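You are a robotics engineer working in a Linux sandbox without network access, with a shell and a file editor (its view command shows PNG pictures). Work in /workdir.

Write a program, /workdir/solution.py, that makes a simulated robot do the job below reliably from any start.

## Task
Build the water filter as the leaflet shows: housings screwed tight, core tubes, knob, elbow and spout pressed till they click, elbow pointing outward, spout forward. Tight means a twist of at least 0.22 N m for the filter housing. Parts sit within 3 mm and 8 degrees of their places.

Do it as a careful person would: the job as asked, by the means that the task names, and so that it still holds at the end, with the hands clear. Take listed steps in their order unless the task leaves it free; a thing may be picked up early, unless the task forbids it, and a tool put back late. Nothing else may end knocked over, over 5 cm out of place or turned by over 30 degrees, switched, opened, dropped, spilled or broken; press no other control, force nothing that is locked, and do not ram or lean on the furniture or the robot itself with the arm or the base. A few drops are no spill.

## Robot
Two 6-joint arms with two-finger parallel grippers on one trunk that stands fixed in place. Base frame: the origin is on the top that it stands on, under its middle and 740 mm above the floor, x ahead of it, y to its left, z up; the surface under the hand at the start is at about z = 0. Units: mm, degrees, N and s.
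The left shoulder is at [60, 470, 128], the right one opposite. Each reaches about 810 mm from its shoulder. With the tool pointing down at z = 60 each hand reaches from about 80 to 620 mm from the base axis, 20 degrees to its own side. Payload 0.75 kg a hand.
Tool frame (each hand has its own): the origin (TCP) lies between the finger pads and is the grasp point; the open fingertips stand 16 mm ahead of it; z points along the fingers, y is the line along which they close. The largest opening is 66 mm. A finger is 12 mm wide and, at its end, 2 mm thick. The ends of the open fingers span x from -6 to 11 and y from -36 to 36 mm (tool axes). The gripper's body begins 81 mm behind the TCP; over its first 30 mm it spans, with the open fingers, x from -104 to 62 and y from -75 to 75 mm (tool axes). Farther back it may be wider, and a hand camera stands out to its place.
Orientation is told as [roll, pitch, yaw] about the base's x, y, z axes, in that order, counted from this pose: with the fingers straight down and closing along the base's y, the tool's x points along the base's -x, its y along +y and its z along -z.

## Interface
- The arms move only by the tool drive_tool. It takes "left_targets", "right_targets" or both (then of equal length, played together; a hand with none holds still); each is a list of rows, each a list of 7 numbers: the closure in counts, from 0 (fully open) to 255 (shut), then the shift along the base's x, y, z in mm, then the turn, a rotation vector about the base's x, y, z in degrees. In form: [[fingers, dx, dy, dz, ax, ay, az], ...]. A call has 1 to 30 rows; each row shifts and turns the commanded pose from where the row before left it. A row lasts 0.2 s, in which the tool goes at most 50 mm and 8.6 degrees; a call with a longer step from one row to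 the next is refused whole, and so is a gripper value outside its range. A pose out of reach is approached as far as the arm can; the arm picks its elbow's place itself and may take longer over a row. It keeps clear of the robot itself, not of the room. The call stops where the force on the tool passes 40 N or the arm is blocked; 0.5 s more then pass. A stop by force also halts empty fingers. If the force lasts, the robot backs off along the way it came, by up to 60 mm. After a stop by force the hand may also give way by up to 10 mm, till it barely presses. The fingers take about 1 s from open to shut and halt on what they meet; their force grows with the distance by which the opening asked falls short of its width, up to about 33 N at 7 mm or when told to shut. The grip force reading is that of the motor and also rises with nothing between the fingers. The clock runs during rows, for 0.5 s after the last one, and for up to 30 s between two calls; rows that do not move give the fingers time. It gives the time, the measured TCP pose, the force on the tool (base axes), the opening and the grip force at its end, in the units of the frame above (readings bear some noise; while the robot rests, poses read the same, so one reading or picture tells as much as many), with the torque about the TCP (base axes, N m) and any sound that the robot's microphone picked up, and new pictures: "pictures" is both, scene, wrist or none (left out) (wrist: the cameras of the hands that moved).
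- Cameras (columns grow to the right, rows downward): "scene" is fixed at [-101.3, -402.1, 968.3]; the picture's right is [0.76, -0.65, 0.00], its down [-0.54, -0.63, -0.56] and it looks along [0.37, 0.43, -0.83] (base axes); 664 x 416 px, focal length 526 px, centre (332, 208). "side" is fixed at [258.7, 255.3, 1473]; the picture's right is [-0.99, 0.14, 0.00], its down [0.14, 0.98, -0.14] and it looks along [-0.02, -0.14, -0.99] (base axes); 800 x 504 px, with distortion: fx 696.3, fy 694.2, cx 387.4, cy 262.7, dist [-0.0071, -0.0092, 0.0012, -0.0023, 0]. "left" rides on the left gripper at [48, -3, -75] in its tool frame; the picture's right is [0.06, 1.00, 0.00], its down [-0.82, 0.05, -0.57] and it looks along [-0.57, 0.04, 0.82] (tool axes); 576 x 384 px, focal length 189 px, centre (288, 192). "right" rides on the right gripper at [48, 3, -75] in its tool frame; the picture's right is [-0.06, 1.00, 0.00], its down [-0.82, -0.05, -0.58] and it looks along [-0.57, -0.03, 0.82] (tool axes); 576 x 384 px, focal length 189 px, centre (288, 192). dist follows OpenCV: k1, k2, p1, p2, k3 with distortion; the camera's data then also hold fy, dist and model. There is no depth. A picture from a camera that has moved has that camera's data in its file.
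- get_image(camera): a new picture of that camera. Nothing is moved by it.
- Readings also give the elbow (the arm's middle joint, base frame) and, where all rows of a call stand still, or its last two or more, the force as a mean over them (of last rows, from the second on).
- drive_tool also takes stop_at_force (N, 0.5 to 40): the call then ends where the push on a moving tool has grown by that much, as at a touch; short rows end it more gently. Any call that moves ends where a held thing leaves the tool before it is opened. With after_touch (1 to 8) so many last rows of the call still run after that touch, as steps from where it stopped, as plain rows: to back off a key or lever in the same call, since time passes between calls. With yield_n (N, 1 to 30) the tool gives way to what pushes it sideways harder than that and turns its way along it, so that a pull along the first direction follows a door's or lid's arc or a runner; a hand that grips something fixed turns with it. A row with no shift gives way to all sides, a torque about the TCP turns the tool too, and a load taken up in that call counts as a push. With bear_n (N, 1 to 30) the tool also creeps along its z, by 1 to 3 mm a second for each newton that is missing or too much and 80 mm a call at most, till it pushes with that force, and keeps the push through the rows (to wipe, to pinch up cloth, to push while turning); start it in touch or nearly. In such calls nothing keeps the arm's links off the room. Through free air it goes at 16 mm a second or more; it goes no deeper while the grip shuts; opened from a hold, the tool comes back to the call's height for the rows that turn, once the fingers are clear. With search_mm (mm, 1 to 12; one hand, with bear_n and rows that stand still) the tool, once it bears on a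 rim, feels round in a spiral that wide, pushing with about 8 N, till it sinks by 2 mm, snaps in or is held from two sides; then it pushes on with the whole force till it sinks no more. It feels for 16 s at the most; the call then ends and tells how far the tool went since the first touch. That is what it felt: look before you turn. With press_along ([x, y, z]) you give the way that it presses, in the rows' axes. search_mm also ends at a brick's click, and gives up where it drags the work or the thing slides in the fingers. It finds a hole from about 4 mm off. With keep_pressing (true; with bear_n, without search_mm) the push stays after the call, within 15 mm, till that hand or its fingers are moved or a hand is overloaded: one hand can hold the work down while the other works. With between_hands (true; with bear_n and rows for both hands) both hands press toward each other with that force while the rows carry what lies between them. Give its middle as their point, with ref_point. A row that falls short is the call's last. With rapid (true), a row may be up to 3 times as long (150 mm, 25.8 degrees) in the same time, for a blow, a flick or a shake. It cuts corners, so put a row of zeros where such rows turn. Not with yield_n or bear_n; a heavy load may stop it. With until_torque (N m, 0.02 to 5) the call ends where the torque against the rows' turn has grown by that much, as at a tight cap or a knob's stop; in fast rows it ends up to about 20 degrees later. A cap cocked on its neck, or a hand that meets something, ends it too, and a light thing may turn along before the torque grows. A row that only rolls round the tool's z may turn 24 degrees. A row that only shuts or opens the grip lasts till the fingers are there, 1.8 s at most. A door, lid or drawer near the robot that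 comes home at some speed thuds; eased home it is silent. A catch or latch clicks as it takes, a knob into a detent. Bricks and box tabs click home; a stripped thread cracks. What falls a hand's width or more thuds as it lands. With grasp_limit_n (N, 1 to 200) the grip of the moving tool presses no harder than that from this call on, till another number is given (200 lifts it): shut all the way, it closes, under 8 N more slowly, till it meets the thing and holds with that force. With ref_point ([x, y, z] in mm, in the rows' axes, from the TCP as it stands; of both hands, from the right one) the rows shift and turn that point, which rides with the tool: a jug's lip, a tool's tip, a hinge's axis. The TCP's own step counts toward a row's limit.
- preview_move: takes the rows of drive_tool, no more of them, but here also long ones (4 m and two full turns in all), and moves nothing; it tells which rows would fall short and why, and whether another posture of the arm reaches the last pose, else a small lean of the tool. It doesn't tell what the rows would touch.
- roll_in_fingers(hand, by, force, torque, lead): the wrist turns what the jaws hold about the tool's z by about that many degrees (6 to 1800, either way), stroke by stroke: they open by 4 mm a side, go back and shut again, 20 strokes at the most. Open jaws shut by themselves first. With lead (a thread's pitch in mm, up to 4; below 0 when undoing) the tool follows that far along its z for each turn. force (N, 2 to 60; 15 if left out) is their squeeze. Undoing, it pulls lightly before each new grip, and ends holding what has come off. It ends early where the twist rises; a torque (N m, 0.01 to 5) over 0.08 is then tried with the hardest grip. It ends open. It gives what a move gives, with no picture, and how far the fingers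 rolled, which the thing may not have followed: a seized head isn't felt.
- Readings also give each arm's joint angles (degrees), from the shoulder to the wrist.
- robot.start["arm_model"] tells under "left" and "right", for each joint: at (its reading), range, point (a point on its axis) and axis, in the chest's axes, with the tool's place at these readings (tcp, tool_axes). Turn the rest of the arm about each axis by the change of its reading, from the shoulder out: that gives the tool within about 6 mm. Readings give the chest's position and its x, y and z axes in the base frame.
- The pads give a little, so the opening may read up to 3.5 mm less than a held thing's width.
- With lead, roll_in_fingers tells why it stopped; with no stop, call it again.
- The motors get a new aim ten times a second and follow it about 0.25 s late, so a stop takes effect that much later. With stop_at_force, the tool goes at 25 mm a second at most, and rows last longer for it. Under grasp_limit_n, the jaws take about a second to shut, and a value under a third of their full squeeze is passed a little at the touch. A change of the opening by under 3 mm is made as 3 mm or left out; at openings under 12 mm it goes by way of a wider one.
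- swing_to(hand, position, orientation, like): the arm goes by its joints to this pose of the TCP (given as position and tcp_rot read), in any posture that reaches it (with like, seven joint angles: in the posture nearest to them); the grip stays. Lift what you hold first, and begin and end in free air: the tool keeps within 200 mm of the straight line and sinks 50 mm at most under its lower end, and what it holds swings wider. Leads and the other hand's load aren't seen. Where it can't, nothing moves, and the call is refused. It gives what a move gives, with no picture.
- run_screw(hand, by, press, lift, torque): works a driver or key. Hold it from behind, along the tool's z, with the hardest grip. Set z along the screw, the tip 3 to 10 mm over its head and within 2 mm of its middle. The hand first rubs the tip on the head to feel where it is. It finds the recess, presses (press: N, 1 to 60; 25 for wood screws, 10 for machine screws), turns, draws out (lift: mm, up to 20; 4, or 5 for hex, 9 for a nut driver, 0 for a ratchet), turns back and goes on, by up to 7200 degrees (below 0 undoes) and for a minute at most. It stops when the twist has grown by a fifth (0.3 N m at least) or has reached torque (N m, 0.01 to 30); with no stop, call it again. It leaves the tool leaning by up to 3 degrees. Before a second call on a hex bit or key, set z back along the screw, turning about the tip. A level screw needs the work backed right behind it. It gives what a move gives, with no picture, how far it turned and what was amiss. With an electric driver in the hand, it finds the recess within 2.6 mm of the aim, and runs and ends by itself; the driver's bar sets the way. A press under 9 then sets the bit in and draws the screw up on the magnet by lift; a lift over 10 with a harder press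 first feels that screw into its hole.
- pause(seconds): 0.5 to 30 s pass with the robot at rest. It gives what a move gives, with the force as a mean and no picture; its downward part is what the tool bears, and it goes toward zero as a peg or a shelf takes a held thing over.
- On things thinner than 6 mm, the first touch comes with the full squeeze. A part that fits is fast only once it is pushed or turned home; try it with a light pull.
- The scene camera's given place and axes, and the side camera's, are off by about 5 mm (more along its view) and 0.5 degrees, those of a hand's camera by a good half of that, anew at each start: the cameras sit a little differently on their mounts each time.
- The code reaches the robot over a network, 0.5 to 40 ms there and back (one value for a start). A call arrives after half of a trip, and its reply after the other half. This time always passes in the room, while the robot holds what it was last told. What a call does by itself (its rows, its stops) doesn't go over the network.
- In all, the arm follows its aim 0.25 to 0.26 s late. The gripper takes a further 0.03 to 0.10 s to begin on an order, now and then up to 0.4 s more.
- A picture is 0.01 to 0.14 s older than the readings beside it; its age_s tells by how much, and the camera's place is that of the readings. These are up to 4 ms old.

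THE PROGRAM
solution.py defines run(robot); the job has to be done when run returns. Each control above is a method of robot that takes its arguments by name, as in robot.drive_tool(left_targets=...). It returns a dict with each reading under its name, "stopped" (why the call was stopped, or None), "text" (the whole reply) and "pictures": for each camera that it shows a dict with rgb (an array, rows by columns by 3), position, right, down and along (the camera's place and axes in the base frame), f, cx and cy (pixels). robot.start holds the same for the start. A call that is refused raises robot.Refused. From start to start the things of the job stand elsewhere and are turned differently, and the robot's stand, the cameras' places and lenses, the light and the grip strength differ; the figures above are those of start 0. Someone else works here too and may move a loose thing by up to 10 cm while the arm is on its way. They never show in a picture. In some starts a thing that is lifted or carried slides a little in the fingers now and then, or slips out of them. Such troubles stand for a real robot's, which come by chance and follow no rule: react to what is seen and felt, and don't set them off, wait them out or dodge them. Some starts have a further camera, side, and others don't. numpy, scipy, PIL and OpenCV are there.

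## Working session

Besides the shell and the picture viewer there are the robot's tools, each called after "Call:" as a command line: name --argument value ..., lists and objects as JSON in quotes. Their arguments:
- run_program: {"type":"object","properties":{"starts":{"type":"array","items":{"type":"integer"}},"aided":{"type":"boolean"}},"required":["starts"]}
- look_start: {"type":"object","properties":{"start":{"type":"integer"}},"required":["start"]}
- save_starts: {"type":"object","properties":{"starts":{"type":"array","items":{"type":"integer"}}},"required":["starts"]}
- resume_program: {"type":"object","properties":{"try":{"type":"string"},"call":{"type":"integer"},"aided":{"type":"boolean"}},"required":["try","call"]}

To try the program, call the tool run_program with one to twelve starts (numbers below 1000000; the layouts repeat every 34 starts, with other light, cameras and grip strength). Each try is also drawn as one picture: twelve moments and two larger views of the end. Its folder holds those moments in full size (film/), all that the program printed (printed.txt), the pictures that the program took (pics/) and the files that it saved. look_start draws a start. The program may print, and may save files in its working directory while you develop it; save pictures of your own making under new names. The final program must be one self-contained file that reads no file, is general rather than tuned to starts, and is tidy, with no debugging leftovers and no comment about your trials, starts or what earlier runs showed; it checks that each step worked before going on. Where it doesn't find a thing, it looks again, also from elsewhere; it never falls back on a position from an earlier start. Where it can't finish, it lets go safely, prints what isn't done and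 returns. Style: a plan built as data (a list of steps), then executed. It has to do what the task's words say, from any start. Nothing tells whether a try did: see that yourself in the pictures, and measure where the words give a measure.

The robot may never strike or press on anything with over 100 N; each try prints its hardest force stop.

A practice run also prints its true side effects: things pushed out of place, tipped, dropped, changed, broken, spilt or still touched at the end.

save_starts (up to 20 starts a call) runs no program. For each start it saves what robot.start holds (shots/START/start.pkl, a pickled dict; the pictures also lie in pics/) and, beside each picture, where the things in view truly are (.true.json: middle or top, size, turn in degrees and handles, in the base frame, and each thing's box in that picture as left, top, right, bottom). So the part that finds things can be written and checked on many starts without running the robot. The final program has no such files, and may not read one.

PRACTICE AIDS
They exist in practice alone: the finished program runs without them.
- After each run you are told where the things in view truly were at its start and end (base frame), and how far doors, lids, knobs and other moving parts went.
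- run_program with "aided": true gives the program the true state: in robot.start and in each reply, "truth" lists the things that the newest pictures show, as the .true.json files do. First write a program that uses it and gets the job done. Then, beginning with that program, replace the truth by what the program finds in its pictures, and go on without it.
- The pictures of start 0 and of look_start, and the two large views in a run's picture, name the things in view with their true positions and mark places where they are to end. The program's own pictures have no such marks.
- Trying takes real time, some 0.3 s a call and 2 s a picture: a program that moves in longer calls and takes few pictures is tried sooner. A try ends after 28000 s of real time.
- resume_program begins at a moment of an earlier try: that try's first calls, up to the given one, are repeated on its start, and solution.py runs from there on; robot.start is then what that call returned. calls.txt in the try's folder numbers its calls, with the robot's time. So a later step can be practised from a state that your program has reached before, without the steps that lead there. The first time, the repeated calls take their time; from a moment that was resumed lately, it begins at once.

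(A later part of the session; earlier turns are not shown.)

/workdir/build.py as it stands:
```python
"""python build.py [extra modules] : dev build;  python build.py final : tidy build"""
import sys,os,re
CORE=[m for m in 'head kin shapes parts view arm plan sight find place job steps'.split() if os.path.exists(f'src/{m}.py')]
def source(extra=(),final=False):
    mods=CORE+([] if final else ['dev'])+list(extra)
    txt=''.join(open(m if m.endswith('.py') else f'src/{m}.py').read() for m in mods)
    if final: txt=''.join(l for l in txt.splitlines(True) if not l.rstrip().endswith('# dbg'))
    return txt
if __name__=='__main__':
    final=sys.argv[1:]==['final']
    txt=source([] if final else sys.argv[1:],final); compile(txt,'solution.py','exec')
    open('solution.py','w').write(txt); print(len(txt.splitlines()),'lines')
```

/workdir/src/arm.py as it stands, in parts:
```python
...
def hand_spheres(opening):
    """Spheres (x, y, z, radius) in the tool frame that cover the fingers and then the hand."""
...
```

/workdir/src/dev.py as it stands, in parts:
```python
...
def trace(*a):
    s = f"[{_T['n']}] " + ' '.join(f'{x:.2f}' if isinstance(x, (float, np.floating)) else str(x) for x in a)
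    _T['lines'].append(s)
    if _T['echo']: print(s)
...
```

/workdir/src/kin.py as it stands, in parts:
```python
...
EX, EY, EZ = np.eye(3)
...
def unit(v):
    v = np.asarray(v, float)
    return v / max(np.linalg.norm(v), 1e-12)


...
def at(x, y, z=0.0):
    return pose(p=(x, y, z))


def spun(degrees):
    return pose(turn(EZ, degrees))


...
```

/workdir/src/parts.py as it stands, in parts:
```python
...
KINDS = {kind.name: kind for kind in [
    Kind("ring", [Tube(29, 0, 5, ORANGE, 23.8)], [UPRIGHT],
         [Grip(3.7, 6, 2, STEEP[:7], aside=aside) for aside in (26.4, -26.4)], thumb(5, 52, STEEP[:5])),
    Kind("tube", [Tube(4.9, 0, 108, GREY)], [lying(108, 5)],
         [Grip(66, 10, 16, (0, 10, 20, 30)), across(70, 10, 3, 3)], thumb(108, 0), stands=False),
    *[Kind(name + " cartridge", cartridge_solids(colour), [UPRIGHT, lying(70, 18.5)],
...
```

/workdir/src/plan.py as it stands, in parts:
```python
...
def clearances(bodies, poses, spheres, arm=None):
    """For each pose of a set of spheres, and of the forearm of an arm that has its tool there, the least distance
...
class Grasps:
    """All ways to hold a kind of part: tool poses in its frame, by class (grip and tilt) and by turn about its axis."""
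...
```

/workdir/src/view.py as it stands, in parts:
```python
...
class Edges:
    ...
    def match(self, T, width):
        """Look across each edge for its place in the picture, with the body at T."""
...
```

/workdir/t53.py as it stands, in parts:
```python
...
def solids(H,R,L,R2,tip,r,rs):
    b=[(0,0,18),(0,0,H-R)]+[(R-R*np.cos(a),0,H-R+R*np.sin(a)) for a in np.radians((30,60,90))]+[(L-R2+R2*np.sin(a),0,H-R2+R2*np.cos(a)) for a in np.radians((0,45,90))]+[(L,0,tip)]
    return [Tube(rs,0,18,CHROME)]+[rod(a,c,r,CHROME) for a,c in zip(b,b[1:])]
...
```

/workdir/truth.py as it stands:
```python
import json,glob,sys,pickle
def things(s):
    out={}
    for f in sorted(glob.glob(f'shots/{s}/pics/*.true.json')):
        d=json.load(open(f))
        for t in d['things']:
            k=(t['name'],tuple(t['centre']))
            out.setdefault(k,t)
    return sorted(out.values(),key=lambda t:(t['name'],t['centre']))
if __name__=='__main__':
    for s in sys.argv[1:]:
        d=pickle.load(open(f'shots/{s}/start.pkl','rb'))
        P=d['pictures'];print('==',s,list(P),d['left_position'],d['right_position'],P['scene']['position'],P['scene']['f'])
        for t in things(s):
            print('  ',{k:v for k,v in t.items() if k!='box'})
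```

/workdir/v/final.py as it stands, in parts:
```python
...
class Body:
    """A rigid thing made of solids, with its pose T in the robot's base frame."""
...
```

```bash
cd /workdir && grep -n -A22 '"spout"' src/parts.py | head -70; grep -n -B1 -A16 "^class Grip" src/parts.py; grep -n -A14 "^def release_opening\|^def backed_off\|^def across\|^def approach_opening" src/*.py; grep -n -A26 "    def sink\|    def relax" src/arm.py
```

```text
15:RACK_PLACES = {"ring": RACK_RINGS, "tube": RACK_TUBES, "spout": [(*RACK_PEG, RACK_TOP)]}
16-
17-
18-def is_shiny(solid):
19-    return np.array_equal(solid.colour, CHROME)
20-
21-
22-def base_solids():
23-    solids = [Box((-163.6, -61.4, 3), (163.6, 61.4, BASE_TOP), WHITE)]
24-    for x, y in BOSSES.values():
25-        solids += [Tube(23.25, BASE_TOP, BOSS_TOP, WHITE, 19.45, at(x, y), inside=(0.5,) * 3, side=(1.8, 1.75, 1.7)),
26-                   Tube(11.1, BASE_TOP, BOSS_TOP, GREY, 5.3, at(x, y), side=(0.45,) * 3),
27-                   Tube(19.45, BASE_TOP, BASE_TOP + 0.2, BLACK, 0, at(x, y), edges=False)]
28-    for x, y in (INLET, OUTLET):
29-        solids += [Tube(13.3, BASE_TOP, PORT_TOP, GREY, 8.4, at(x, y)),
30-                   Tube(8.4, BASE_TOP, BASE_TOP + 0.2, BLACK, 0, at(x, y), edges=False)]
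31-    for x, colour in ((0.0, BLACK), (85.0, GREEN)):
32-        solids.append(Box((x - 31.8, -49.6, BASE_TOP), (x + 31.8, -27.8, BASE_TOP + 0.1), colour))
33-    return solids + [Tube(3, BASE_TOP, PIN_TOP, GREY, 0, at(*PIN), edges=False)]
34-
35-
36-def rack_solids():
37-    solids = [Box((-80.3, -139.8, 0), (80.3, 139.8, RACK_TOP), WOOD),
--
141:    Kind("spout", spout_solids(), [spout_lying(1), spout_lying(-1), UPRIGHT],
142-         [Grip(11, 34, 6, (30, 40, 50)), Grip(33, 9.5, 8, (30, 40, 50), 2.5), Grip(85, 9.5, 16, STEEP[:9], 6),
143-          *[across(height, 9.5, 8, 2, (45, 60, 75, 90)) for height in (40, 55, 70)],
144-          *[across(height, 9.5, 8, 5, (-75, -90)) for height in (45, 65)], across(32, 9.5, 5.5, 2.3, (75, 90, -75, -90))],
145-         thumb(18, 22, (30, 40)), round=False, tall=True, guards=[rod((44, y, 92), (44, y, 112), 17, CHROME) for y in (-12, 12)]),
146-]}
147-
148-
149-class Part(Body):
150-    def __init__(self, kind, T=None):
151-        super().__init__(kind.name, kind.solids, T)
152-        self.kind, self.seat, self.misses, self.turned, self.cramped = kind, None, 0, 0.0, False
77-@dataclass
78:class Grip:
79-    """A pinch across a part's axis. Tilts are those of the fingers from that axis; depth is how far the tips overlap."""
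80-    height: float
81-    width: float
82-    depth: float
83-    tilts: tuple
84-    cost: float = 0.0
85-    aside: float = 0.0
86-    lying: bool = False
87-
88-
89-@dataclass
90-class Kind:
91-    """A sort of part: its shape about its own z, how it may rest on a top, how it is held, and where fingertips press it.
92-    A tall one's turn does not show from close by. Guards are room that the hand leaves free, lest it turn the part.
93-    A part with a lid at some height looks much the same end for end."""
94-    name: str
src/parts.py:111:def across(height, width, depth, cost, tilts=ACROSS):
src/parts.py-112-    return Grip(height, width, depth, tilts, cost, lying=True)
src/parts.py-113-
src/parts.py-114-
src/parts.py-115-def thumb(height, opening, tilts=STEEP[:7]):
src/parts.py-116-    return Grip(height + THUMB_GAP, opening, 0, tilts)
src/parts.py-117-
src/parts.py-118-
src/parts.py-119-KINDS = {kind.name: kind for kind in [
src/parts.py-120-    Kind("ring", [Tube(29, 0, 5, ORANGE, 23.8)], [UPRIGHT],
src/parts.py-121-         [Grip(3.7, 6, 2, STEEP[:7], aside=aside) for aside in (26.4, -26.4)], thumb(5, 52, STEEP[:5])),
src/parts.py-122-    Kind("tube", [Tube(4.9, 0, 108, GREY)], [lying(108, 5)],
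src/parts.py-123-         [Grip(66, 10, 16, (0, 10, 20, 30)), across(70, 10, 3, 3)], thumb(108, 0), stands=False),
src/parts.py-124-    *[Kind(name + " cartridge", cartridge_solids(colour), [UPRIGHT, lying(70, 18.5)],
src/parts.py-125-           [Grip(55, 37, 14, STEEP), across(45, 37, 10, 3)], thumb(70, 24))
--
src/plan.py:73:def approach_opening(grip):
src/plan.py-74-    return min(grip.width + 16, FULL_OPENING)
src/plan.py-75-
src/plan.py-76-
src/plan.py-77-def cramped_opening(grip):
src/plan.py-78-    return min(grip.width + 7, FULL_OPENING)
src/plan.py-79-
src/plan.py-80-
src/plan.py:81:def release_opening(grip):
src/plan.py-82-    return min(grip.width + 10, FULL_OPENING)
src/plan.py-83-
src/plan.py-84-
src/plan.py-85-def pose_costs(arm, tools, opening, rise, bodies, slack=0.0, slope=0.0, presses=False):
src/plan.py-86-    """What it costs an arm to stand at each tool pose and that much above it; infinite where it can't,
src/plan.py-87-    even with its limits eased by slack (mm and degrees). The fingers have to close about level, or up to a slope.
src/plan.py-88-    An arm that presses should be well bent, as a stretched one reads forces that are not there."""
src/plan.py-89-    raised = at(0, 0, rise) @ tools
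src/plan.py-90-    q, above = arm.kin.inverse(tools), arm.kin.inverse(raised)
src/plan.py-91-    tilt = np.degrees(np.arccos(np.clip(-tools[:, 2, 2], -1, 1)))
src/plan.py-92-    slope += ASLANT * bool(arm.part and arm.part.cramped)
src/plan.py-93-    level = (tilt < 96 + slack) & (np.abs(tools[:, 2, 1]) < 0.13 + 0.03 * slack + slope)
src/plan.py-94-    good = np.flatnonzero(arm.allows(q, slack) & arm.allows(above, 2 * slack) & level)
src/plan.py-95-    cost = np.full(len(tools), np.inf)
--
src/plan.py:245:def backed_off(tool, part, clear):
src/plan.py-246-    """A tool pose drawn back and up until its fingers are clear of a part by so much."""
src/plan.py-247-    poses = np.array([at(*unit(EZ - tool[:3, 2]) * way) @ tool for way in range(6, 160, 2)])
src/plan.py-248-    return poses[np.argmax(clearances([part], poses, hand_spheres(0)).min(1) >= clear)]
214:    def sink(self, goal, point):
215-        """Go down toward a tool pose in small steps, each from where the last one ended, so that no force builds up.
216-        Returns how far above the goal a point of the tool has come to rest."""
217-        above, stalls, lead = difference(self.T, goal, point)[2], 0, 0.0
218-        while above > 0.8 and stalls < (2 if self.borne > TOUCH else 5):
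219-            self.nudge(at(0, 0, max(above - 3, -0.3) - lead) @ goal, point, np.array([0.6, 0.6, 0.8, 0.8, 0.8, 1.6]), free=False)
220-            before, above = above, difference(self.T, goal, point)[2]
221-            stalls = stalls + 1 if before - above < 0.6 else 0
222-            lead = lead + 1.5 if stalls else max(lead - (before - above), 0)
223-            trace("sink", difference(self.T, goal, point), self.reply[self.hand + "_contact_force"])  # dbg
224-        return above
225-
226-    def push(self, goal, force, point=(0, 0, 0), rows=4):
227-        """Lean toward a tool pose and beyond it, so that a point of the tool would press there with a force (N, base axes)."""
228-        start, q = self.q, self.kin.inverse(goal)
229-        torque = self.kin.jacobian(q).T @ np.r_[force, np.cross(goal[:3, :3] @ point, force)] / 1000
230-        change = q + np.degrees(torque / STIFFNESS) - start
231-        lead = self.lag(q, np.clip(change / 0.3, -1, 1))
232-        now = self.lead() - lead
233-        done = np.clip(now @ change / max(change @ change, 1e-6), 0, 1)
234-        self.play([start + lead + change * share for share in np.linspace(done, 1, rows + 1)], still=1)
235-
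236:    def relax(self):
237-        """Let the arm rest where it is, pressing on nothing."""
238-        with suppress(Interrupted):
239-            self.play([self.q + self.lag(self.q, 0)])
240-
241-    def open_to(self, opening):
242-        """Set the opening for the rows to come."""
243-        self.closure = float(np.clip(255 * (1 - opening / FULL_OPENING), 0, 255))
244-
245-    def fingers(self, opening):
246-        self.open_to(opening)
247-        self.play([], still=2)
248-
249-    def rub(self, point, reach):
250-        """Zigzag a point of the tool over a patch with the waist and the wrist, while it goes on pressing."""
251-        q, middle = self.q, self.kin.inverse(self.aim) + self.offset
252-        J = np.radians(self.kin.jacobian(q))
253-        levers = np.linalg.norm((J[:3] + np.cross(J[3:].T, self.T[:3, :3] @ point).T)[:2], axis=0)
254-        middle[0] = q[0] + self.lag(q, 0)[0]
255-        commands = np.tile(middle, (int(11 * reach) + 2, 1))
256-        commands[:-2, 0] += np.linspace(-1, 1, len(commands) - 2) * (reach / levers[0] + 0.15)
257-        zigzag = np.resize([1, 1, 0, -1, -1, 0], len(commands) - 2)
258-        commands[:-2, 4] += zigzag * (reach / max(levers[4], 2) + 0.24 + 0.08 * levers[4])
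259-        self.play(commands)
260-
261-    def roll(self, degrees, pace, **options):
262-        """Turn the tool about its own z by so many degrees a row. Returns whether it was stopped, other than by a torque."""
```

```bash
cd /workdir && cat > t120.py <<'E'
import glob,re
rows=[]
for f in sorted(glob.glob('runs/0[234]*_start*/trace.txt')):
    L=open(f).read().split('\n')
    for i,l in enumerate(L):
        m=re.match(r'\[(\d+)\] choose spout (\w+) ([\d.]+) (\d+) (-?\d+) (\d+) \[(.*?)\] \[(.*)\]',l)
        if not m: continue
        st=[float(x) for x in m.group(8).split()]
        if st[2]<0.9: continue
        ev=[]
        for k in L[i+1:i+90]:
            if ' choose ' in k or 'STEP' in k: break
            if any(w in k for w in (' held ',' stood ','see_turn','TROUBLE',' opened ')): ev.append(k)
        if not any(' stood ' in k for k in ev): continue
        j=[n for n,k in enumerate(ev) if ' stood ' in k][0]
        after=[k for k in ev[j+1:] if 'see_turn' in k or 'TROUBLE' in k]
        hel=[k for k in ev[:j] if ' held ' in k]
        rows.append((int(m.group(4)),int(m.group(5)),f.split('/')[1],m.group(1),'SLID' in ''.join(hel),ev[j].split('stood')[1],' | '.join(' '.join(k.split()[2:5]) for k in after[:3])))
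for r in sorted(rows): print(*r)
E
python t120.py; grep -n -A22 "^def hand_spheres" src/*.py; grep -n -A14 "^def spout_solids\|^def spout_lying" src/parts.py
```

```text
11 30 028_start78 694 False  [-0.24 -0.4   2.01 -0.25 -0.09 -0.09] 0.66 0.34 3.05
11 30 031_start112 671 False  [-0.12 -1.58  2.32 -0.51 -0.03  0.12] 0.71 0.36 3.28
11 30 033_start122 705 False  [-0.24 -1.44  1.08 -0.85 -0.08 -0.33] 0.65 0.28 -5.44
11 30 034_start136 704 False  [ 0.95  1.99  1.65  0.37 -0.13 -0.33] 0.62 0.37 -10.64
40 60 020_start3 57 False  [ 1.43  1.75  1.05  0.25 -0.12 -0.21] 0.44 0.32 21.57 | 0.55 0.30 21.03
40 60 020_start33 69 False  [ 1.08  0.38 -0.54  0.71 -0.3   0.15] 0.48 0.43 -72.42 | 0.57 0.43 1.48
40 60 021_start23 708 False  [ 0.65 -0.01 -0.95 -0.24  0.33  0.41] 0.60 0.37 3.60
40 60 023_start23 32 False  [ 2.87 -0.57 -2.38 -0.52 -0.08  0.79] 0.51 0.49 2.94 | 0.61 0.34 2.47
40 60 024_start0 32 False  [-0.21 -0.77 -0.56 -0.3  -0.51  0.35] 0.66 0.35 -0.40
40 60 024_start23 32 False  [ 1.59 -1.84 -1.91 -0.75 -0.19  0.08] 0.52 0.49 -176.95 | 0.61 0.38 1.51
40 60 024_start9 32 False  [-0.39 -0.94  0.65 -0.55  0.12  0.15] 0.62 0.36 2.01
40 60 025_start26 678 False  [ 1.28 -0.08  0.99 -0.25 -0.01  0.49] 0.62 0.29 1.30
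40 60 026_start40 648 False  [ 0.75  0.44  2.77 -0.13 -0.04  0.21] 0.58 0.25 4.10
40 60 026_start52 642 False  [-0.12 -1.36  0.1  -0.13 -0.36  0.27] 0.54 0.26 4.19
40 60 026_start57 713 False  [ 0.76 -0.69  0.27  0.04 -0.17 -0.09] 0.74 0.29 2.51
40 60 027_start57 252 False  [ 0.53 -0.32 -1.13 -0.67  0.36  0.9 ] 0.63 0.34 6.74
40 60 028_start68 777 True  [-0.58 -0.55 -4.54  0.24  0.01  0.41] 
40 60 028_start80 702 False  [-0.09 -3.3  -0.1  -0.72 -0.15 -0.08] 0.61 0.29 4.97
40 60 028_start91 620 False  [ 1.05  0.18  0.11 -0.18  0.05  0.16] 0.77 0.27 1.52
40 60 031_start104 685 False  [-1.2   0.34 -0.33  0.22 -0.3   0.36] 0.68 0.23 5.29
40 60 031_start113 681 False  [ 0.6  -0.53 -0.9  -0.27 -0.3   0.11] 0.68 0.32 -1.02
40 60 033_start120 684 False  [ 0.6   0.62 -0.32  0.12 -0.24 -0.13] 0.60 0.33 -1.48
40 60 033_start122 692 False  [ 0.1  -0.29  0.74  0.06  0.39  0.49] 0.68 0.37 -174.06
40 60 033_start125 606 False  [ 0.21 -1.53 -0.71 -0.65  0.3   0.03] 0.66 0.24 3.59
40 60 034_start136 689 False  [ 0.51 -2.35  0.48 -0.64  0.    0.38] 0.66 0.41 -119.02
40 60 038_start184 665 False  [-0.02  0.98  0.56  0.45 -0.03 -0.34] 0.79 0.27 4.65
40 60 038_start190 712 False  [ 0.99 -0.3   0.74 -0.16  0.03 -0.41] 0.74 0.33 -13.80
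40 60 039_start137 34 False  [ 0.99 -1.69 -1.15 -0.43 -0.12 -0.42] 0.75 0.39 -2.07
40 60 039_start142 44 False  [ 0.41 -0.2   2.52 -0.37  0.28  0.35] 0.72 0.35 0.85
40 60 039_start147 31 True  [ 0.39  0.39 -0.52  0.31 -0.12 -0.01] 0.59 0.40 0.10
40 60 039_start190 32 False  [ 1.85 -0.45  0.77  0.55 -0.53  0.3 ] 0.66 0.36 23.23
40 60 040_start138 59 False  [-0.18  0.2  -0.73 -0.16 -0.35  0.27] 0.56 0.34 2.89
40 60 040_start145 59 False  [ 0.02 -0.35  0.51  0.23 -0.23 -0.26] 0.80 0.28 5.49
40 60 041_start102 414 False  [ 0.39 -0.03 -0.02  0.19  0.01  0.17] 0.65 0.32 28.39
40 60 041_start105 483 False  [ 1.74 -1.14 -3.64 -0.46 -0.9  -0.11] 0.60 0.25 7.66
40 60 041_start107 590 False  [-2.6  -2.22  0.36  0.02  0.75  0.  ] 0.60 0.33 0.67
40 60 041_start107 656 False  [ 0.29 -0.23  1.27 -0.37  0.03  0.24] 0.65 0.28 2.08
40 60 041_start107 696 True  [ 0.95  0.25  1.68 -0.15 -0.53  0.61] 0.62 0.28 13.74
40 60 041_start108 463 False  [-0.91  0.06  1.14  0.21  0.07  0.37] 0.73 0.30 6.17
40 60 041_start111 499 False  [ 0.87 -0.5   0.42 -0.56 -0.38  0.28] 0.51 0.32 1.18
40 60 041_start112 595 False  [ 1.22 -0.8  -0.18  0.03  0.12  0.24] 0.58 0.31 4.72
40 60 041_start113 412 False  [ 1.14 -0.83  0.08  0.06 -0.61  0.05] 0.71 0.40 -3.88
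55 45 025_start20 663 False  [ 1.78  0.71 -0.36 -0.03  0.47  0.15] 0.60 0.25 -1.49
55 45 031_start102 670 False  [-0.26 -1.22  0.23 -0.19  0.27 -0.5 ] 0.69 0.26 -164.99
55 60 020_start18 66 False  [-0.8   1.75  1.9   0.29  0.21 -0.1 ] 0.66 0.35 16.19
55 60 020_start27 110 False  [-0.42 -1.06  0.44 -0.42 -0.25  0.2 ] 0.45 0.23 3.63
55 60 021_start10 626 True  [ 2.74 -0.31  1.63 -0.43 -0.64 -1.43] 0.70 0.38 19.19
55 60 021_start14 666 False  [ 0.76 -0.21 -0.08 -0.37 -0.41 -0.19] 0.56 0.38 1.33
55 60 021_start3 744 False  [ 0.05 -0.56  0.24  0.17 -0.5   0.15] 0.50 0.22 -7.17
55 60 021_start3 797 False  [ 1.2  -1.7  -0.32 -0.81 -0.28 -0.01] 0.50 0.39 -9.88
55 60 021_start33 760 False  [ 1.14  0.25  2.33  0.05 -0.03  0.  ] 0.60 0.50 -23.55 | 0.48 0.44 -3.33 | 0.56 0.42 -2.51
55 60 021_start9 650 False  [ 1.04 -0.92 -0.17 -0.72 -0.09  0.07] 0.63 0.38 1.90
55 60 024_start27 46 False  [ 0.42 -0.43  1.23 -0.13 -0.12 -0.71] 0.64 0.27 -1.27
55 60 024_start30 32 False  [ 0.65 -1.08  0.2  -0.24  0.1   0.47] 0.64 0.43 3.48
55 60 024_start33 47 False  [-0.48  0.49 -0.32  0.57 -0.12  0.77] 0.71 0.34 8.71
55 60 025_start19 638 False  [ 0.09 -0.29 -0.53 -0.67 -0.09  0.1 ] 0.57 0.34 -0.00
55 60 026_start31 804 False  [-0.1  -1.8  -0.39 -0.05 -0.81 -0.56] 0.59 0.31 3.35
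55 60 026_start32 685 False  [ 0.58 -1.66  0.54  0.13 -0.41 -0.32] 0.69 0.29 0.68
55 60 026_start37 713 False  [ 0.14 -0.27 -0.15 -0.13 -0.55  0.49] 0.42 0.28 15.63
55 60 026_start41 596 False  [ 1.58 -1.45  0.53 -0.4  -0.02 -0.17] 0.49 0.39 0.23
55 60 026_start42 644 False  [ 0.3  -0.63  2.    0.05 -0.44 -0.05] 0.58 0.29 1.13
55 60 027_start67 354 False  [ 0.19 -1.16  0.06  0.11 -0.5   0.1 ] 0.67 0.41 7.85
55 60 028_start77 672 False  [ 0.87 -2.02  1.36 -0.97 -0.74 -0.29] 0.61 0.30 -1.44
55 60 028_start82 657 True  [ 0.69  0.24  0.37  0.22 -0.22 -0.22] 0.77 0.26 -0.80
55 60 031_start105 636 False  [-0.26 -1.05  0.37 -0.04 -0.7   0.16] 0.67 0.35 3.76
55 60 033_start114 678 False  [-0.17 -0.01 -0.39  0.45 -0.15 -0.38] 0.75 0.34 0.64
55 60 033_start132 639 False  [ 0.91 -1.96  0.33 -1.35 -0.04  0.86] 0.62 0.35 3.56
55 60 033_start135 798 False  [ 1.17 -1.07  1.01  0.02 -0.07 -0.15] 0.76 0.36 7.44
55 60 033_start143 608 False  [ 0.59 -0.78  1.08 -0.35 -0.58 -0.61] 0.51 0.43 14.66
55 60 037_start144 634 False  [ 2.56 -1.19  2.23 -0.55 -0.87 -1.2 ] 0.58 0.27 0.01
55 60 038_start202 752 False  [ 0.   -0.83  0.51 -0.15  0.38 -0.19] 0.66 0.32 3.65
55 60 040_start190 62 False  [-0.42  0.64  0.11 -0.34 -0.25  0.18] 0.57 0.35 2.60
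55 60 041_start113 443 False  [ 2.17 -0.71  0.66 -0.32 -0.32 -0.67] 0.70 0.33 -1.73
55 75 024_start12 32 False  [ 1.51 -1.02 -1.35 -0.31 -0.48  0.24] 0.73 0.39 0.09
55 75 028_start69 631 False  [ 1.49 -2.86 -0.84 -0.8  -0.2   0.36] 0.69 0.33 -3.25
70 60 020_start4 64 False  [-1.35 -0.5   1.61  0.1   0.34 -0.14] 0.55 0.42 16.04 | 0.63 0.38 16.61
70 60 021_start12 637 False  [ 0.4  -0.   -1.62 -0.12 -0.01 -0.3 ] 0.54 0.31 -1.94
70 60 021_start2 674 False  [-0.44 -0.93  0.19 -0.28 -0.38  0.42] 0.36 0.24 -4.99
70 60 021_start27 697 False  [ 0.31  0.86  0.74 -0.02 -0.5   0.16] spout a pose | 0.59 0.27 -0.86
70 60 021_start30 650 False  [-0.15 -1.06  0.09 -1.01  0.5   0.42] 0.64 0.32 0.53
70 60 021_start4 662 True  [ 0.2  -1.06  0.14 -0.03 -0.62  0.53] 0.41 0.32 4.46
70 60 021_start6 712 False  [ 1.02 -0.25  2.34 -0.86  0.13 -0.03] 0.45 0.34 16.33 | 0.46 0.35 5.08
70 60 023_start2 40 False  [ 1.31  0.08  0.93  0.31 -0.47  0.01] 0.66 0.27 9.05
70 60 023_start33 54 False  [ 0.99 -0.87  1.2  -0.45 -0.43  0.23] 0.59 0.32 5.22
70 60 023_start33 99 False  [-1.81 -1.49  0.23 -0.27  0.4   0.11] 0.62 0.31 -7.78
70 60 023_start4 50 False  [-0.69 -0.34  0.04  0.23 -0.06 -0.11] 0.51 0.38 16.80
70 60 023_start6 46 False  [ 0.61 -1.78  2.55 -0.44 -0.43  0.02] 0.65 0.57 6.71
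70 60 024_start14 118 True  [ 0.42 -1.43 -0.51 -0.21 -0.36 -0.29] 0.48 0.32 4.54
70 60 024_start2 32 False  [ 0.02 -0.39  0.12  0.11 -0.24  0.63] 0.69 0.37 5.10
70 60 024_start4 47 False  [-0.07  0.32 -0.18  0.13 -0.22  0.01] 0.50 0.32 16.85
70 60 024_start6 43 False  [ 0.67 -1.68  2.51 -1.37  0.26  0.39] 0.65 0.59 15.87
70 60 025_start15 661 False  [ 1.6   0.51 -0.32  0.35 -0.85  0.18] 0.54 0.36 5.65
70 60 025_start16 670 False  [-0.18  0.21 -0.   -0.27 -0.17  0.26] 0.63 0.26 0.67
70 60 025_start17 686 False  [-0.47 -1.92 -2.31 -0.3  -0.21 -0.56] 0.67 0.27 12.12
70 60 025_start21 715 False  [-0.67 -1.08 -0.02 -0.42 -0.79  0.43] 0.62 0.31 2.10
70 60 025_start22 673 False  [-0.35 -0.15 -0.28  0.18  0.06 -0.14] 0.70 0.35 3.29
70 60 025_start24 647 False  [ 1.52 -0.95  0.1  -0.95 -0.95  0.22] 0.56 0.33 -3.70
70 60 025_start25 650 False  [ 1.28 -1.44  1.36 -0.99  0.24  0.19] 0.57 0.43 -1.23
70 60 025_start28 639 False  [ 1.19 -1.4   0.14 -0.16  0.03  0.02] 0.46 0.34 11.04
70 60 025_start29 644 False  [-0.15 -0.5   0.74  0.19 -0.85  0.39] 0.57 0.33 11.90
70 60 026_start35 640 False  [ 0.4  -0.26 -1.65 -0.45 -0.64 -0.39] 0.55 0.29 -0.71
70 60 026_start39 695 False  [ 0.45 -1.4  -1.04  0.28 -0.56 -0.11] 0.61 0.25 7.03
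70 60 026_start47 638 False  [ 0.62 -1.06  2.59 -0.46 -0.11  0.31] 0.70 0.30 19.63
70 60 027_start31 306 True  [ 0.49 -0.97  0.94 -0.35  0.23 -0.28] 0.59 0.48 25.45
70 60 028_start101 635 False  [ 0.05  0.17 -0.37 -0.07 -0.06  0.25] 0.72 0.38 2.14
70 60 028_start65 647 False  [-0.58 -0.3   0.49 -0.44  0.14 -0.19] 0.71 0.29 25.77
70 60 028_start68 795 False  [ 2.33  0.26 -0.27  0.21 -0.99 -0.04] 0.76 0.34 -0.98
70 60 028_start70 805 False  [-0.61 -1.14 -0.11 -0.16 -0.58  0.47] 0.69 0.30 10.60
70 60 028_start72 638 True  [ 3.1  -1.23  0.88  0.   -0.6   0.93] 0.58 0.31 -14.69
70 60 028_start79 721 False  [-0.4  -1.85 -1.33 -0.26 -0.24  0.01] 0.62 0.28 2.93
70 60 031_start106 662 False  [-0.29  0.39 -0.78  0.22 -0.03  0.34] 0.51 0.30 26.76
70 60 031_start107 715 True  [ 0.03  0.58 -0.46 -0.23 -0.24  0.53] 0.58 0.29 3.36
70 60 031_start108 639 False  [-0.81 -1.96  2.79 -0.63  0.22 -0.13] 0.71 0.36 8.06
70 60 031_start109 709 False  [ 2.76 -0.92  0.07 -0.   -0.81 -0.68] 0.58 0.42 5.99
70 60 031_start110 655 False  [ 0.47 -1.27  1.06  0.01 -0.72  0.18] 0.55 0.26 6.79
70 60 031_start111 687 False  [ 0.22 -2.07  0.17 -0.4  -0.06  0.22] 0.62 0.33 5.64
70 60 031_start115 667 False  [ 0.46 -2.35  2.84 -0.65  0.06  0.59] 0.66 0.40 16.85
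70 60 033_start116 688 False  [ 0.88  0.57  0.69  0.59 -0.44  0.07] 0.57 0.36 -3.40
70 60 033_start117 758 False  [ 1.76 -0.64 -0.5  -0.16 -0.72 -0.19] 0.66 0.33 -0.77
70 60 033_start118 661 False  [ 0.47 -0.35 -0.35  0.18 -0.08  0.07] 0.72 0.33 3.00
70 60 033_start123 757 False  [ 1.16  0.18  0.09  0.05 -0.14 -0.15] 0.57 0.29 2.53
70 60 034_start119 659 False  [-0.19 -1.06 -2.28  0.11 -1.   -0.34] 0.57 0.30 10.75
70 60 034_start121 641 False  [ 1.17  0.39 -0.45  0.22 -0.33  0.15] 0.69 0.31 2.74
70 60 034_start124 653 False  [-0.59  1.13 -1.08  0.16 -0.17  0.47] 0.60 0.35 -4.83
70 60 034_start126 633 False  [ 0.09  0.2   0.8  -0.09 -0.19  0.27] 0.64 0.35 -1.98
70 60 034_start127 735 True  [ 0.47 -1.61  0.6  -0.64  0.16  0.03] 0.46 0.40 6.95
70 60 034_start128 709 False  [ 1.04 -1.56 -0.81 -0.38 -0.42 -0.23] 0.57 0.28 5.75
70 60 034_start130 654 False  [-0.64 -1.17  0.6   0.16  0.26  0.28] 0.53 0.31 3.03
70 60 034_start131 617 False  [ 0.94  0.24  1.22  0.34 -0.35 -0.16] 0.60 0.33 -1.74
70 60 034_start133 687 True  [ 1.5  -0.68  0.69  0.03 -0.79 -0.08] 0.63 0.28 11.43
70 60 034_start134 724 False  [-0.09 -1.12  0.16  0.09 -0.75 -0.31] 0.68 0.28 1.20
70 60 037_start141 835 False  [-0.37 -1.13 -0.34 -0.36 -0.73  0.04] 0.71 0.32 -0.05
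70 60 038_start172 676 False  [ 1.41 -0.92  0.2   0.17 -0.58 -0.12] 0.68 0.32 1.72
70 60 038_start175 728 False  [ 0.69 -0.31 -0.72  0.2  -0.21 -0.28] 0.50 0.33 7.22
70 60 038_start182 644 False  [ 0.6   0.98 -2.02  0.06  0.08  0.21] 0.56 0.30 4.71
70 60 038_start189 650 True  [ 0.92 -2.    1.04 -0.52 -0.17 -0.1 ] 0.65 0.35 3.66
70 60 038_start191 693 False  [-1.29 -0.34  0.62  0.09 -0.33 -0.02] 0.70 0.31 1.35
70 60 038_start192 843 False  [ 0.11  0.1  -0.49 -0.76 -0.7  -0.28] 0.67 0.41 3.99
70 60 039_start138 31 False  [ 1.36  0.88  0.47  0.51 -0.65 -0.2 ] 0.70 0.33 9.57
70 60 039_start140 47 False  [ 0.51  0.66 -0.99 -0.15 -0.17  0.28] 0.56 0.37 20.71
70 60 040_start140 60 False  [ 0.29 -0.29 -0.42  0.12 -0.57  0.43] 0.65 0.30 5.80
70 60 040_start142 54 False  [ 2.41 -2.02  2.92 -1.21 -0.16  0.25] 0.60 0.51 174.59 | 0.61 0.43 1.97
70 60 040_start147 60 False  [-0.22 -1.11 -0.08 -0.64 -0.18  0.41] 0.57 0.35 2.43
70 60 040_start170 121 False  [ 1.44 -0.49 -0.33  0.09 -0.66  0.31] 0.60 0.22 5.98
70 60 041_start105 451 False  [ 1.53  0.08  0.29  0.05 -0.5  -0.19] 0.65 0.37 -0.96
70 60 041_start105 536 False  [ 0.75  1.21 -0.01  1.03  0.34 -0.75] 0.55 0.48 -7.93
70 60 041_start106 478 False  [ 0.1   0.07 -0.4  -0.45  0.02  0.04] 0.52 0.26 13.83
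70 60 041_start106 527 False  [ 0.2   0.37 -0.4  -0.58 -0.07  0.38] 0.52 0.30 16.87
70 60 041_start107 427 False  [-0.03 -1.12 -0.94 -0.22  0.01  0.41] 0.72 0.45 6.02
70 60 041_start108 327 False  [ 0.57 -2.44  2.23 -1.55 -0.04  0.91] 0.57 0.50 29.67
70 75 034_start103 650 False  [ 1.02  0.07  0.55 -0.2  -0.7  -0.04] 0.50 0.30 -4.82
70 75 038_start171 606 False  [ 0.37 -0.72 -3.65 -0.2   0.01  0.04] 0.51 0.30 10.07
70 75 039_start145 31 True  [ 0.47 -0.86  0.56 -0.11 -0.51 -0.13] 0.53 0.31 6.55
70 75 041_start108 387 False  [ 0.13  1.3   0.09  0.3  -0.2   0.45] 0.71 0.42 0.45
src/arm.py:15:def hand_spheres(opening):
src/arm.py-16-    """Spheres (x, y, z, radius) in the tool frame that cover the fingers and then the hand."""
src/arm.py-17-    finger = []
src/arm.py-18-    for z in (15.0, 10.0, 3.0, -6.0, -18.0, -33.0, -50.0, -68.0):
src/arm.py-19-        back = min(FINGERTIP - z, 66) / 66
src/arm.py-20-        radius = 1.0 + 4.0 * back
src/arm.py-21-        for x in np.linspace(-0.5 - 21 * back, 7.4 + 12 * back, 3):
src/arm.py-22-            finger += [(x, opening / 2 + y, z, radius) for y in (radius + 5 * back ** 2, 1 + 25 * back)]
src/arm.py-23-    finger = np.array(finger)
src/arm.py-24-    bar = [(x, y, -92, 23) for x in (-8, 8) for y in (-60, -40, -20, 0, 20, 40, 60)]
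src/arm.py-25-    rest = [(54, 0, -83, 25), (-92, 0, -120, 36), (-55, 0, -125, 22), (0, 0, -130, 42), (0, 0, -165, 42), (0, 0, -200, 45)]
src/arm.py-26-    return np.vstack([finger, finger * (1, -1, 1, 1), bar, rest])
src/arm.py-27-
src/arm.py-28-
src/arm.py-29-def reading(reply, hand):
src/arm.py-30-    return pose(Rotation.from_euler("xyz", reply[hand + "_tcp_rot"], degrees=True).as_matrix() @ TOOL_DOWN,
src/arm.py-31-                reply[hand + "_position"])
src/arm.py-32-
src/arm.py-33-
src/arm.py-34-class Arm:
src/arm.py-35-    """Moves one soft arm to true poses: it allows for the joints' offsets, sag and friction, and learns the latter."""
src/arm.py-36-
src/arm.py-37-    def __init__(self, robot, hand):
59:def spout_solids():
60-    bends = [(0, 0, 18), (0, 0, 96), (3, 0, 106.5), (10.5, 0, 114), (21, 0, 117),
61-             (32, 0, 117), (42, 0, 113), (46, 0, 103), (46, 0, 96)]
62-    return [Tube(17.5, 0, 18, CHROME)] + [rod(a, b, 4.5, CHROME) for a, b in zip(bends, bends[1:])]
63-
64-
65-def lying(length, radius):
66-    return pose(turn(EY, 90), (-length / 2, 0, radius))
67-
68-
69-def upturned(length):
70-    return pose(turn(EX, 180), (0, 0, length))
71-
72-
73:def spout_lying(side):
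74-    return pose(turn(EY, 97) @ turn(EZ, 90 * side), (-55, 0, 18.5))
75-
76-
77-@dataclass
78-class Grip:
79-    """A pinch across a part's axis. Tilts are those of the fingers from that axis; depth is how far the tips overlap."""
80-    height: float
81-    width: float
82-    depth: float
83-    tilts: tuple
84-    cost: float = 0.0
85-    aside: float = 0.0
86-    lying: bool = False
87-
```

```bash
cd /workdir && sed -n 1,72p src/plan.py; sed -n 85,125p src/plan.py; sed -n 240,252p src/plan.py; grep -n "backed_off" src/*.py; head -30 lab.py
```

```text
# ---------------------------------------------------------------- choosing grasps and ways

TURNS = np.array([spun(a) for a in range(0, 360, 15)])
FAR, MARGIN, FOREARM, LONGEST, ASLANT = 25.0, 20.0, 43.0, 599.0, 0.58


def robot_fixtures(arms):
    """The parts of the robot that stand on the table: its mast and the arms' feet."""
    mast = [Tube(50, 0, 36, GREY), Tube(42, 36, 110, BLACK), rod((0, 0, 90), (-180, 0, 640), 26, BLACK)]
    feet = [Tube(108, 0, 16, BLACK), Tube(60, 16, 160, BLACK), Box((-200, -48, 0), (0, 48, 58), BLACK)]
    return [Body("mast", mast, np.eye(4))] + [Body("foot", feet, at(*arm.kin.shoulder[:2])) for arm in arms]


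def placed(poses, spheres):
    """The middles of a set of spheres, for each of many poses."""
    return spheres[:, :3] @ poses[:, :3, :3].transpose(0, 2, 1) + poses[:, None, :3, 3]


def clearances(bodies, poses, spheres, arm=None):
    """For each pose of a set of spheres, and of the forearm of an arm that has its tool there, the least distance
    (up to FAR) from the table and from each body. What is only vaguely known never counts as touched."""
    points, sizes = placed(poses, spheres), spheres[:, 3]
    if arm:
        elbow, wrist = arm.kin.elbow(arm.kin.inverse(poses)), poses[:, :3, 3] - poses[:, :3, 2] * arm.kin.hand
        points = np.hstack([points, elbow[:, None] + np.linspace(0, 0.9, 10)[:, None] * (wrist - elbow)[:, None]])
        sizes = np.r_[sizes, np.full(10, FOREARM)]
    flat, radii = points.reshape(-1, 3), np.tile(sizes, len(poses))
    least = [np.minimum((points[..., 2] - sizes).min(1), FAR)]
    for body in bodies:
        away = flat - body.middle
        near = np.flatnonzero(np.einsum("ij,ij->i", away, away) < (body.reach + radii + FAR) ** 2)
        if len(near):
            gaps = np.full(len(flat), FAR)
            gaps[near] = np.minimum(body.gap(flat[near], FAR + radii[near]) - radii[near], FAR)
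            least.append(np.maximum(gaps.reshape(len(poses), -1).min(1), -np.inf if isinstance(body, Body) else 1.0))
    return np.array(least).T


def shoulder_room(arm, poses):
    """About how far the hand is from the space round its shoulder that the robot keeps free."""
    return np.linalg.norm(poses[..., :3, 3] - 70 * poses[..., :3, 2] - np.r_[arm.kin.shoulder[:2], 60], axis=-1) - 180


def self_clearance(arm, poses, q):
    """How far the hand stays from its own arm and shoulder."""
    spheres = hand_spheres(FULL_OPENING)[-20:-3]
    points, elbow = placed(poses, spheres), arm.kin.elbow(q)
    wrist = poses[:, :3, 3] - poses[:, :3, 2] * arm.kin.hand
    least = np.maximum(shoulder_room(arm, poses), 0.4 * shoulder_room(arm, poses) + 15)
    for a, b in ((elbow, 0.2 * elbow + 0.8 * wrist), (arm.kin.shoulder + 0 * elbow, elbow)):
        along, to = (b - a)[:, None], points - a[:, None]
        share = np.clip(np.sum(to * along, -1) / np.sum(along * along, -1), 0, 1)
        least = np.minimum(least, (np.linalg.norm(to - share[..., None] * along, axis=-1) - spheres[:, 3] - 30).min(1))
    return least


class Grasps:
    """All ways to hold a kind of part: tool poses in its frame, by class (grip and tilt) and by turn about its axis."""

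    def __init__(self, kind, grips):
        self.classes = [(grip, tilt) for grip in grips for tilt in grip.tilts]
        self.tools = np.array([TURNS @ hand_pose((0, grip.aside, grip.height), 0, tilt) @ at(-PAD_X, 0, grip.depth - FINGERTIP)
                               for grip, tilt in self.classes])
        self.cost = np.full(self.tools.shape[:2], np.inf)
        for row, (grip, _) in enumerate(self.classes):
            itself = Body(kind.name, [*kind.solids, *kind.guards * (not grip.lying)], at(0, 0, 1000))
            gaps = clearances([itself], itself.T @ self.tools[row], hand_spheres(grip.width + 2))
            self.cost[row, gaps.min(1) > 0.3] = grip.cost


def pose_costs(arm, tools, opening, rise, bodies, slack=0.0, slope=0.0, presses=False):
    """What it costs an arm to stand at each tool pose and that much above it; infinite where it can't,
    even with its limits eased by slack (mm and degrees). The fingers have to close about level, or up to a slope.
    An arm that presses should be well bent, as a stretched one reads forces that are not there."""
    raised = at(0, 0, rise) @ tools
    q, above = arm.kin.inverse(tools), arm.kin.inverse(raised)
    tilt = np.degrees(np.arccos(np.clip(-tools[:, 2, 2], -1, 1)))
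    slope += ASLANT * bool(arm.part and arm.part.cramped)
    level = (tilt < 96 + slack) & (np.abs(tools[:, 2, 1]) < 0.13 + 0.03 * slack + slope)
    good = np.flatnonzero(arm.allows(q, slack) & arm.allows(above, 2 * slack) & level)
    cost = np.full(len(tools), np.inf)
    if len(good):
        q, above, tilt = q[good], above[good], tilt[good]
        gaps = clearances(bodies, tools[good], hand_spheres(opening), arm)
        own = np.minimum(self_clearance(arm, tools[good], q), self_clearance(arm, raised[good], above))
        price = (tilt / 35) ** 2 + np.sum(2 * np.clip(1 - gaps[:, 1:] / 10, 0, 1) ** 2, axis=1)
        price += (np.maximum(46 - above[:, 2], 0) / 10) ** 2 + (np.maximum(30 - q[:, 4], 0) / 12) ** 2
        price += (np.maximum(tools[good, 2, :3] @ arm.mount[:3, 2] + 0.55, 0) / 0.4) ** 2
        price += presses * np.clip(64 - q[:, 2], 0, 15) / 3
        price += (q[:, 3] / 70) ** 2 + 0.3 * (q[:, 5] / 120) ** 2 + 4 * np.clip(1 - own / 25, 0, 1) ** 2
        price += np.maximum(20 - shoulder_room(arm, tools[good]), 0) / 6
        for T in arm.shunned:
            alike = np.einsum("nij,ij->n", tools[good, :3, :3], T[:3, :3]) > 2.85
            price += 4 * (alike & (np.linalg.norm(tools[good, :3, 3] - T[:3, 3], axis=1) < 25))
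        cost[good] = np.where((gaps.min(1) > 0.8 - slack) & (own > 3 - slack), price, np.inf)
    return cost


def grasp_costs(arm, kind, T, opening, rise, bodies, presses=False):
    """The cost of each of a kind's grasps, with the part at T. Where it is cramped, the fingers may close aslant."""
    grasps, costs = kind.grasps, np.full(kind.grasps.cost.shape, np.inf)
    for grip in T[2, 2] < 0.6 and [grip for grip in kind.grips if grip.lying] or kind.grips:
        rows = [k for k, (other, _) in enumerate(grasps.classes) if other is grip]
        usable = np.isfinite(grasps.cost[rows])
        some = np.full(usable.shape, np.inf)
        slope = np.hypot(*T[:2, 2]) if T[2, 2] > 0.85 else ASLANT * (opening is cramped_opening)
        some[usable] = pose_costs(arm, T @ grasps.tools[rows][usable], opening(grip), rise, bodies, 0, slope, presses)
        costs[rows] = some
    return costs


            break
    level, detour = min(options, key=lambda option: option[0] + option[1])[2:]
    return list(arch(arm, start, end, level, detour, (30, 38, 25))[1:])


def backed_off(tool, part, clear):
    """A tool pose drawn back and up until its fingers are clear of a part by so much."""
    poses = np.array([at(*unit(EZ - tool[:3, 2]) * way) @ tool for way in range(6, 160, 2)])
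    return poses[np.argmax(clearances([part], poses, hand_spheres(0)).min(1) >= clear)]
src/job.py:188:        self.go(arm, backed_off(planned, part, FAR - 1), picture=True)
src/job.py:205:        above = backed_off(seen @ tool, part.moved(seen), 5)
src/job.py:325:        arm.follow(arm.line(backed_off(T, part, 22), 12, T), picture=True, start=q)
src/plan.py:245:def backed_off(tool, part, clear):
"""offline: exec(open('lab.py').read())"""
import build,sys,os,json,glob
exec(compile(build.source(),'built','exec'))
open('built','w').write(build.source())
exec(open('src/dv.py').read())
from truth import things
def shot(s): return pickle.load(open(f'shots/{s}/start.pkl','rb'))
def rundir(r):
    if isinstance(r,int): r=f'{r:03d}'
    g=sorted(glob.glob(f'runs/{r}*')); return g[0]
class Done(BaseException): pass
class Replay:
    class Refused(Exception): pass
    def __init__(s,d,upto=10**9):
        s.d=d;s.L=pickle.load(open(d+'/log.pkl','rb'));s.i=0;s.upto=upto;s.files={}
        F={}
        for f in sorted(glob.glob(d+'/pics/*.png'),key=lambda f:int(os.path.basename(f).split('_')[0])): F.setdefault(os.path.basename(f)[:-4].split('_')[1],[]).append(f)
        for i,(n,k,r,t) in enumerate(s.L):
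            for c in (r.get('pictures') or {}): s.files[i,c]=F[c].pop(0)
        s.start=s.get(0)
    def get(s,i):
        r=dict(s.L[i][2])
        if r.get('pictures'): r['pictures']={c:{**p,'rgb':cv2.imread(s.files[i,c])[:,:,::-1]} for c,p in r['pictures'].items()}
        return r
    def __getattr__(s,n):
        def g(**k):
            s.i+=1;_T['n']=s.i
            if s.i>=len(s.L) or s.i>s.upto: raise Done()
            if s.L[s.i][0]!=n: print('DIVERGED',s.i,n,s.L[s.i][0]); raise Done()
            if 'refused' in s.L[s.i][2]: raise s.Refused(s.L[s.i][2]['refused'])
```

```bash
cd /workdir && cat > t121.py <<'E'
exec(open('lab.py').read())
kind=KINDS['spout']; G=Grasps(kind,kind.grips)
print('grip tilt turn | min clearance from the hook while backing off, for hook turned by -25,-12,0,12,25 | present dir ; straight back')
for row,(grip,tilt) in enumerate(G.classes):
    if not grip.lying: continue
    for t in (6,18):
        tool=G.tools[row,t]; 
        if not np.isfinite(G.cost[row,t]): continue
        out=[]
        for name,d in (('now',unit(EZ-tool[:3,2])),('back',-tool[:3,2]),('level',unit(-tool[:3,2]*(1,1,0)+0.3*EZ))):
            res=[]
            for sp in (-25,-12,0,12,25):
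                hook=Body('h',kind.solids[2:],at(0,0,1000)@spun(sp))
                poses=np.array([at(0,0,1000)@at(*d*w)@tool for w in range(0,90,2)])
                res.append(clearances([hook],poses,hand_spheres(19.5)).min())
            out.append(name+' '+' '.join(f'{r:5.1f}' for r in res))
        print(grip.height,tilt,t,'|',' | '.join(out))
E
python t121.py
```

```text
grip tilt turn | min clearance from the hook while backing off, for hook turned by -25,-12,0,12,25 | present dir ; straight back
40 45 6 | now  -2.2   7.4  13.2  13.2  13.3 | back  -2.2   7.4  16.3  18.2  18.3 | level  -2.2   7.4  16.3  18.2  18.3
40 45 18 | now  13.3  13.2  13.2   7.4  -2.2 | back  18.3  18.2  16.3   7.4  -2.2 | level  18.3  18.2  16.3   7.4  -2.2
40 60 6 | now  11.0  18.4  18.5  18.5  18.6 | back  11.0  21.0  25.0  25.0  25.0 | level  11.0  21.0  25.0  25.0  25.0
40 60 18 | now  18.6  18.5  18.5  18.4  11.0 | back  25.0  25.0  25.0  21.0  11.0 | level  25.0  25.0  25.0  21.0  11.0
40 75 6 | now  22.4  23.7  23.8  23.9  24.1 | back  25.0  25.0  25.0  25.0  25.0 | level  25.0  25.0  25.0  25.0  25.0
40 75 18 | now  24.1  23.9  23.8  23.7  22.4 | back  25.0  25.0  25.0  25.0  25.0 | level  25.0  25.0  25.0  25.0  25.0
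40 90 6 | now  25.0  25.0  25.0  25.0  25.0 | back  25.0  25.0  25.0  25.0  25.0 | level  25.0  25.0  25.0  25.0  25.0
40 90 18 | now  25.0  25.0  25.0  25.0  25.0 | back  25.0  25.0  25.0  25.0  25.0 | level  25.0  25.0  25.0  25.0  25.0
55 45 6 | now  -3.1   6.2   8.9   8.9   8.9 | back  -3.1   6.2  13.0  13.1  13.2 | level  -3.1   6.2  13.4  13.6  13.7
55 45 18 | now   8.9   8.9   8.9   6.2  -3.1 | back  13.2  13.1  13.0   6.2  -3.1 | level  13.7  13.6  13.4   6.2  -3.1
55 60 6 | now   6.3  12.0  12.0  12.1  12.1 | back   6.3  14.6  19.0  19.1  19.2 | level   6.3  14.6  19.0  19.1  19.2
55 60 18 | now  12.1  12.1  12.0  12.0   6.3 | back  19.2  19.1  19.0  14.6   6.3 | level  19.2  19.1  19.0  14.6   6.3
55 75 6 | now  15.2  15.4  15.5  15.6  15.7 | back  15.3  23.8  25.0  25.0  25.0 | level  15.3  23.8  25.0  25.0  25.0
55 75 18 | now  15.7  15.6  15.5  15.4  15.2 | back  25.0  25.0  25.0  23.8  15.3 | level  25.0  25.0  25.0  23.8  15.3
55 90 6 | now  18.8  18.9  19.0  19.1  19.2 | back  25.0  25.0  25.0  25.0  25.0 | level  25.0  25.0  25.0  25.0  25.0
55 90 18 | now  19.2  19.1  19.0  18.9  18.8 | back  25.0  25.0  25.0  25.0  25.0 | level  25.0  25.0  25.0  25.0  25.0
70 45 6 | now  -5.4   1.5   4.5   5.6   5.8 | back  -4.8   1.5   7.3   8.0   8.2 | level  -4.3   1.5   7.3   8.0   8.2
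70 45 18 | now   5.8   5.6   4.5   1.5  -5.4 | back   8.2   8.0   7.3   1.5  -4.8 | level   8.2   8.0   7.3   1.5  -4.3
70 60 6 | now   4.4   6.9   6.9   6.9   7.0 | back   4.4  11.0  11.0  11.1  11.2 | level   4.4  11.0  11.0  11.1  11.2
70 60 18 | now   7.0   6.9   6.9   6.9   4.4 | back  11.2  11.1  11.0  11.0   4.4 | level  11.2  11.1  11.0  11.0   4.4
70 75 6 | now   8.3   8.3   8.3   8.3   8.4 | back  11.2  14.2  14.3  14.4  14.5 | level  11.2  14.2  14.3  14.4  14.5
70 75 18 | now   8.4   8.3   8.3   8.3   8.3 | back  14.5  14.4  14.3  14.2  11.2 | level  14.5  14.4  14.3  14.2  11.2
70 90 6 | now   9.8   9.9   9.9  10.0  10.0 | back  15.7  17.3  17.4  17.4  17.5 | level  15.7  17.2  17.3  17.4  17.5
70 90 18 | now  10.0  10.0   9.9   9.9   9.8 | back  17.5  17.4  17.4  17.3  15.7 | level  17.5  17.4  17.3  17.2  15.7
45 -75 6 | now  20.7  20.5  20.4  20.3  20.3 | back  25.0  25.0  25.0  25.0  25.0 | level  25.0  25.0  25.0  25.0  25.0
45 -75 18 | now  20.3  20.3  20.4  20.5  20.7 | back  25.0  25.0  25.0  25.0  25.0 | level  25.0  25.0  25.0  25.0  25.0
45 -90 6 | now  25.0  25.0  25.0  25.0  24.9 | back  25.0  25.0  25.0  25.0  25.0 | level  25.0  25.0  25.0  25.0  25.0
45 -90 18 | now  24.9  25.0  25.0  25.0  25.0 | back  25.0  25.0  25.0  25.0  25.0 | level  25.0  25.0  25.0  25.0  25.0
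65 -75 6 | now  10.1  10.0  10.0   9.9   9.9 | back  20.1  20.0  19.9  19.8  14.0 | level  20.1  20.0  19.9  19.8  14.0
65 -75 18 | now   9.9   9.9  10.0  10.0  10.1 | back  14.0  19.8  19.9  20.0  20.1 | level  14.0  19.8  19.9  20.0  20.1
65 -90 6 | now  12.5  12.4  12.3  12.2  12.2 | back  22.9  22.8  22.8  22.7  22.1 | level  21.9  21.8  21.7  21.6  21.6
65 -90 18 | now  12.2  12.2  12.3  12.4  12.5 | back  22.1  22.7  22.8  22.8  22.9 | level  21.6  21.6  21.7  21.8  21.9
32 75 6 | now  25.0  25.0  25.0  25.0  25.0 | back  25.0  25.0  25.0  25.0  25.0 | level  25.0  25.0  25.0  25.0  25.0
32 75 18 | now  25.0  25.0  25.0  25.0  25.0 | back  25.0  25.0  25.0  25.0  25.0 | level  25.0  25.0  25.0  25.0  25.0
32 90 6 | now  25.0  25.0  25.0  25.0  25.0 | back  25.0  25.0  25.0  25.0  25.0 | level  25.0  25.0  25.0  25.0  25.0
32 90 18 | now  25.0  25.0  25.0  25.0  25.0 | back  25.0  25.0  25.0  25.0  25.0 | level  25.0  25.0  25.0  25.0  25.0
32 -75 6 | now  25.0  25.0  25.0  25.0  25.0 | back  25.0  25.0  25.0  25.0  25.0 | level  25.0  25.0  25.0  25.0  25.0
32 -75 18 | now  25.0  25.0  25.0  25.0  25.0 | back  25.0  25.0  25.0  25.0  25.0 | level  25.0  25.0  25.0  25.0  25.0
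32 -90 6 | now  25.0  25.0  25.0  25.0  25.0 | back  25.0  25.0  25.0  25.0  25.0 | level  25.0  25.0  25.0  25.0  25.0
32 -90 18 | now  25.0  25.0  25.0  25.0  25.0 | back  25.0  25.0  25.0  25.0  25.0 | level  25.0  25.0  25.0  25.0  25.0
```

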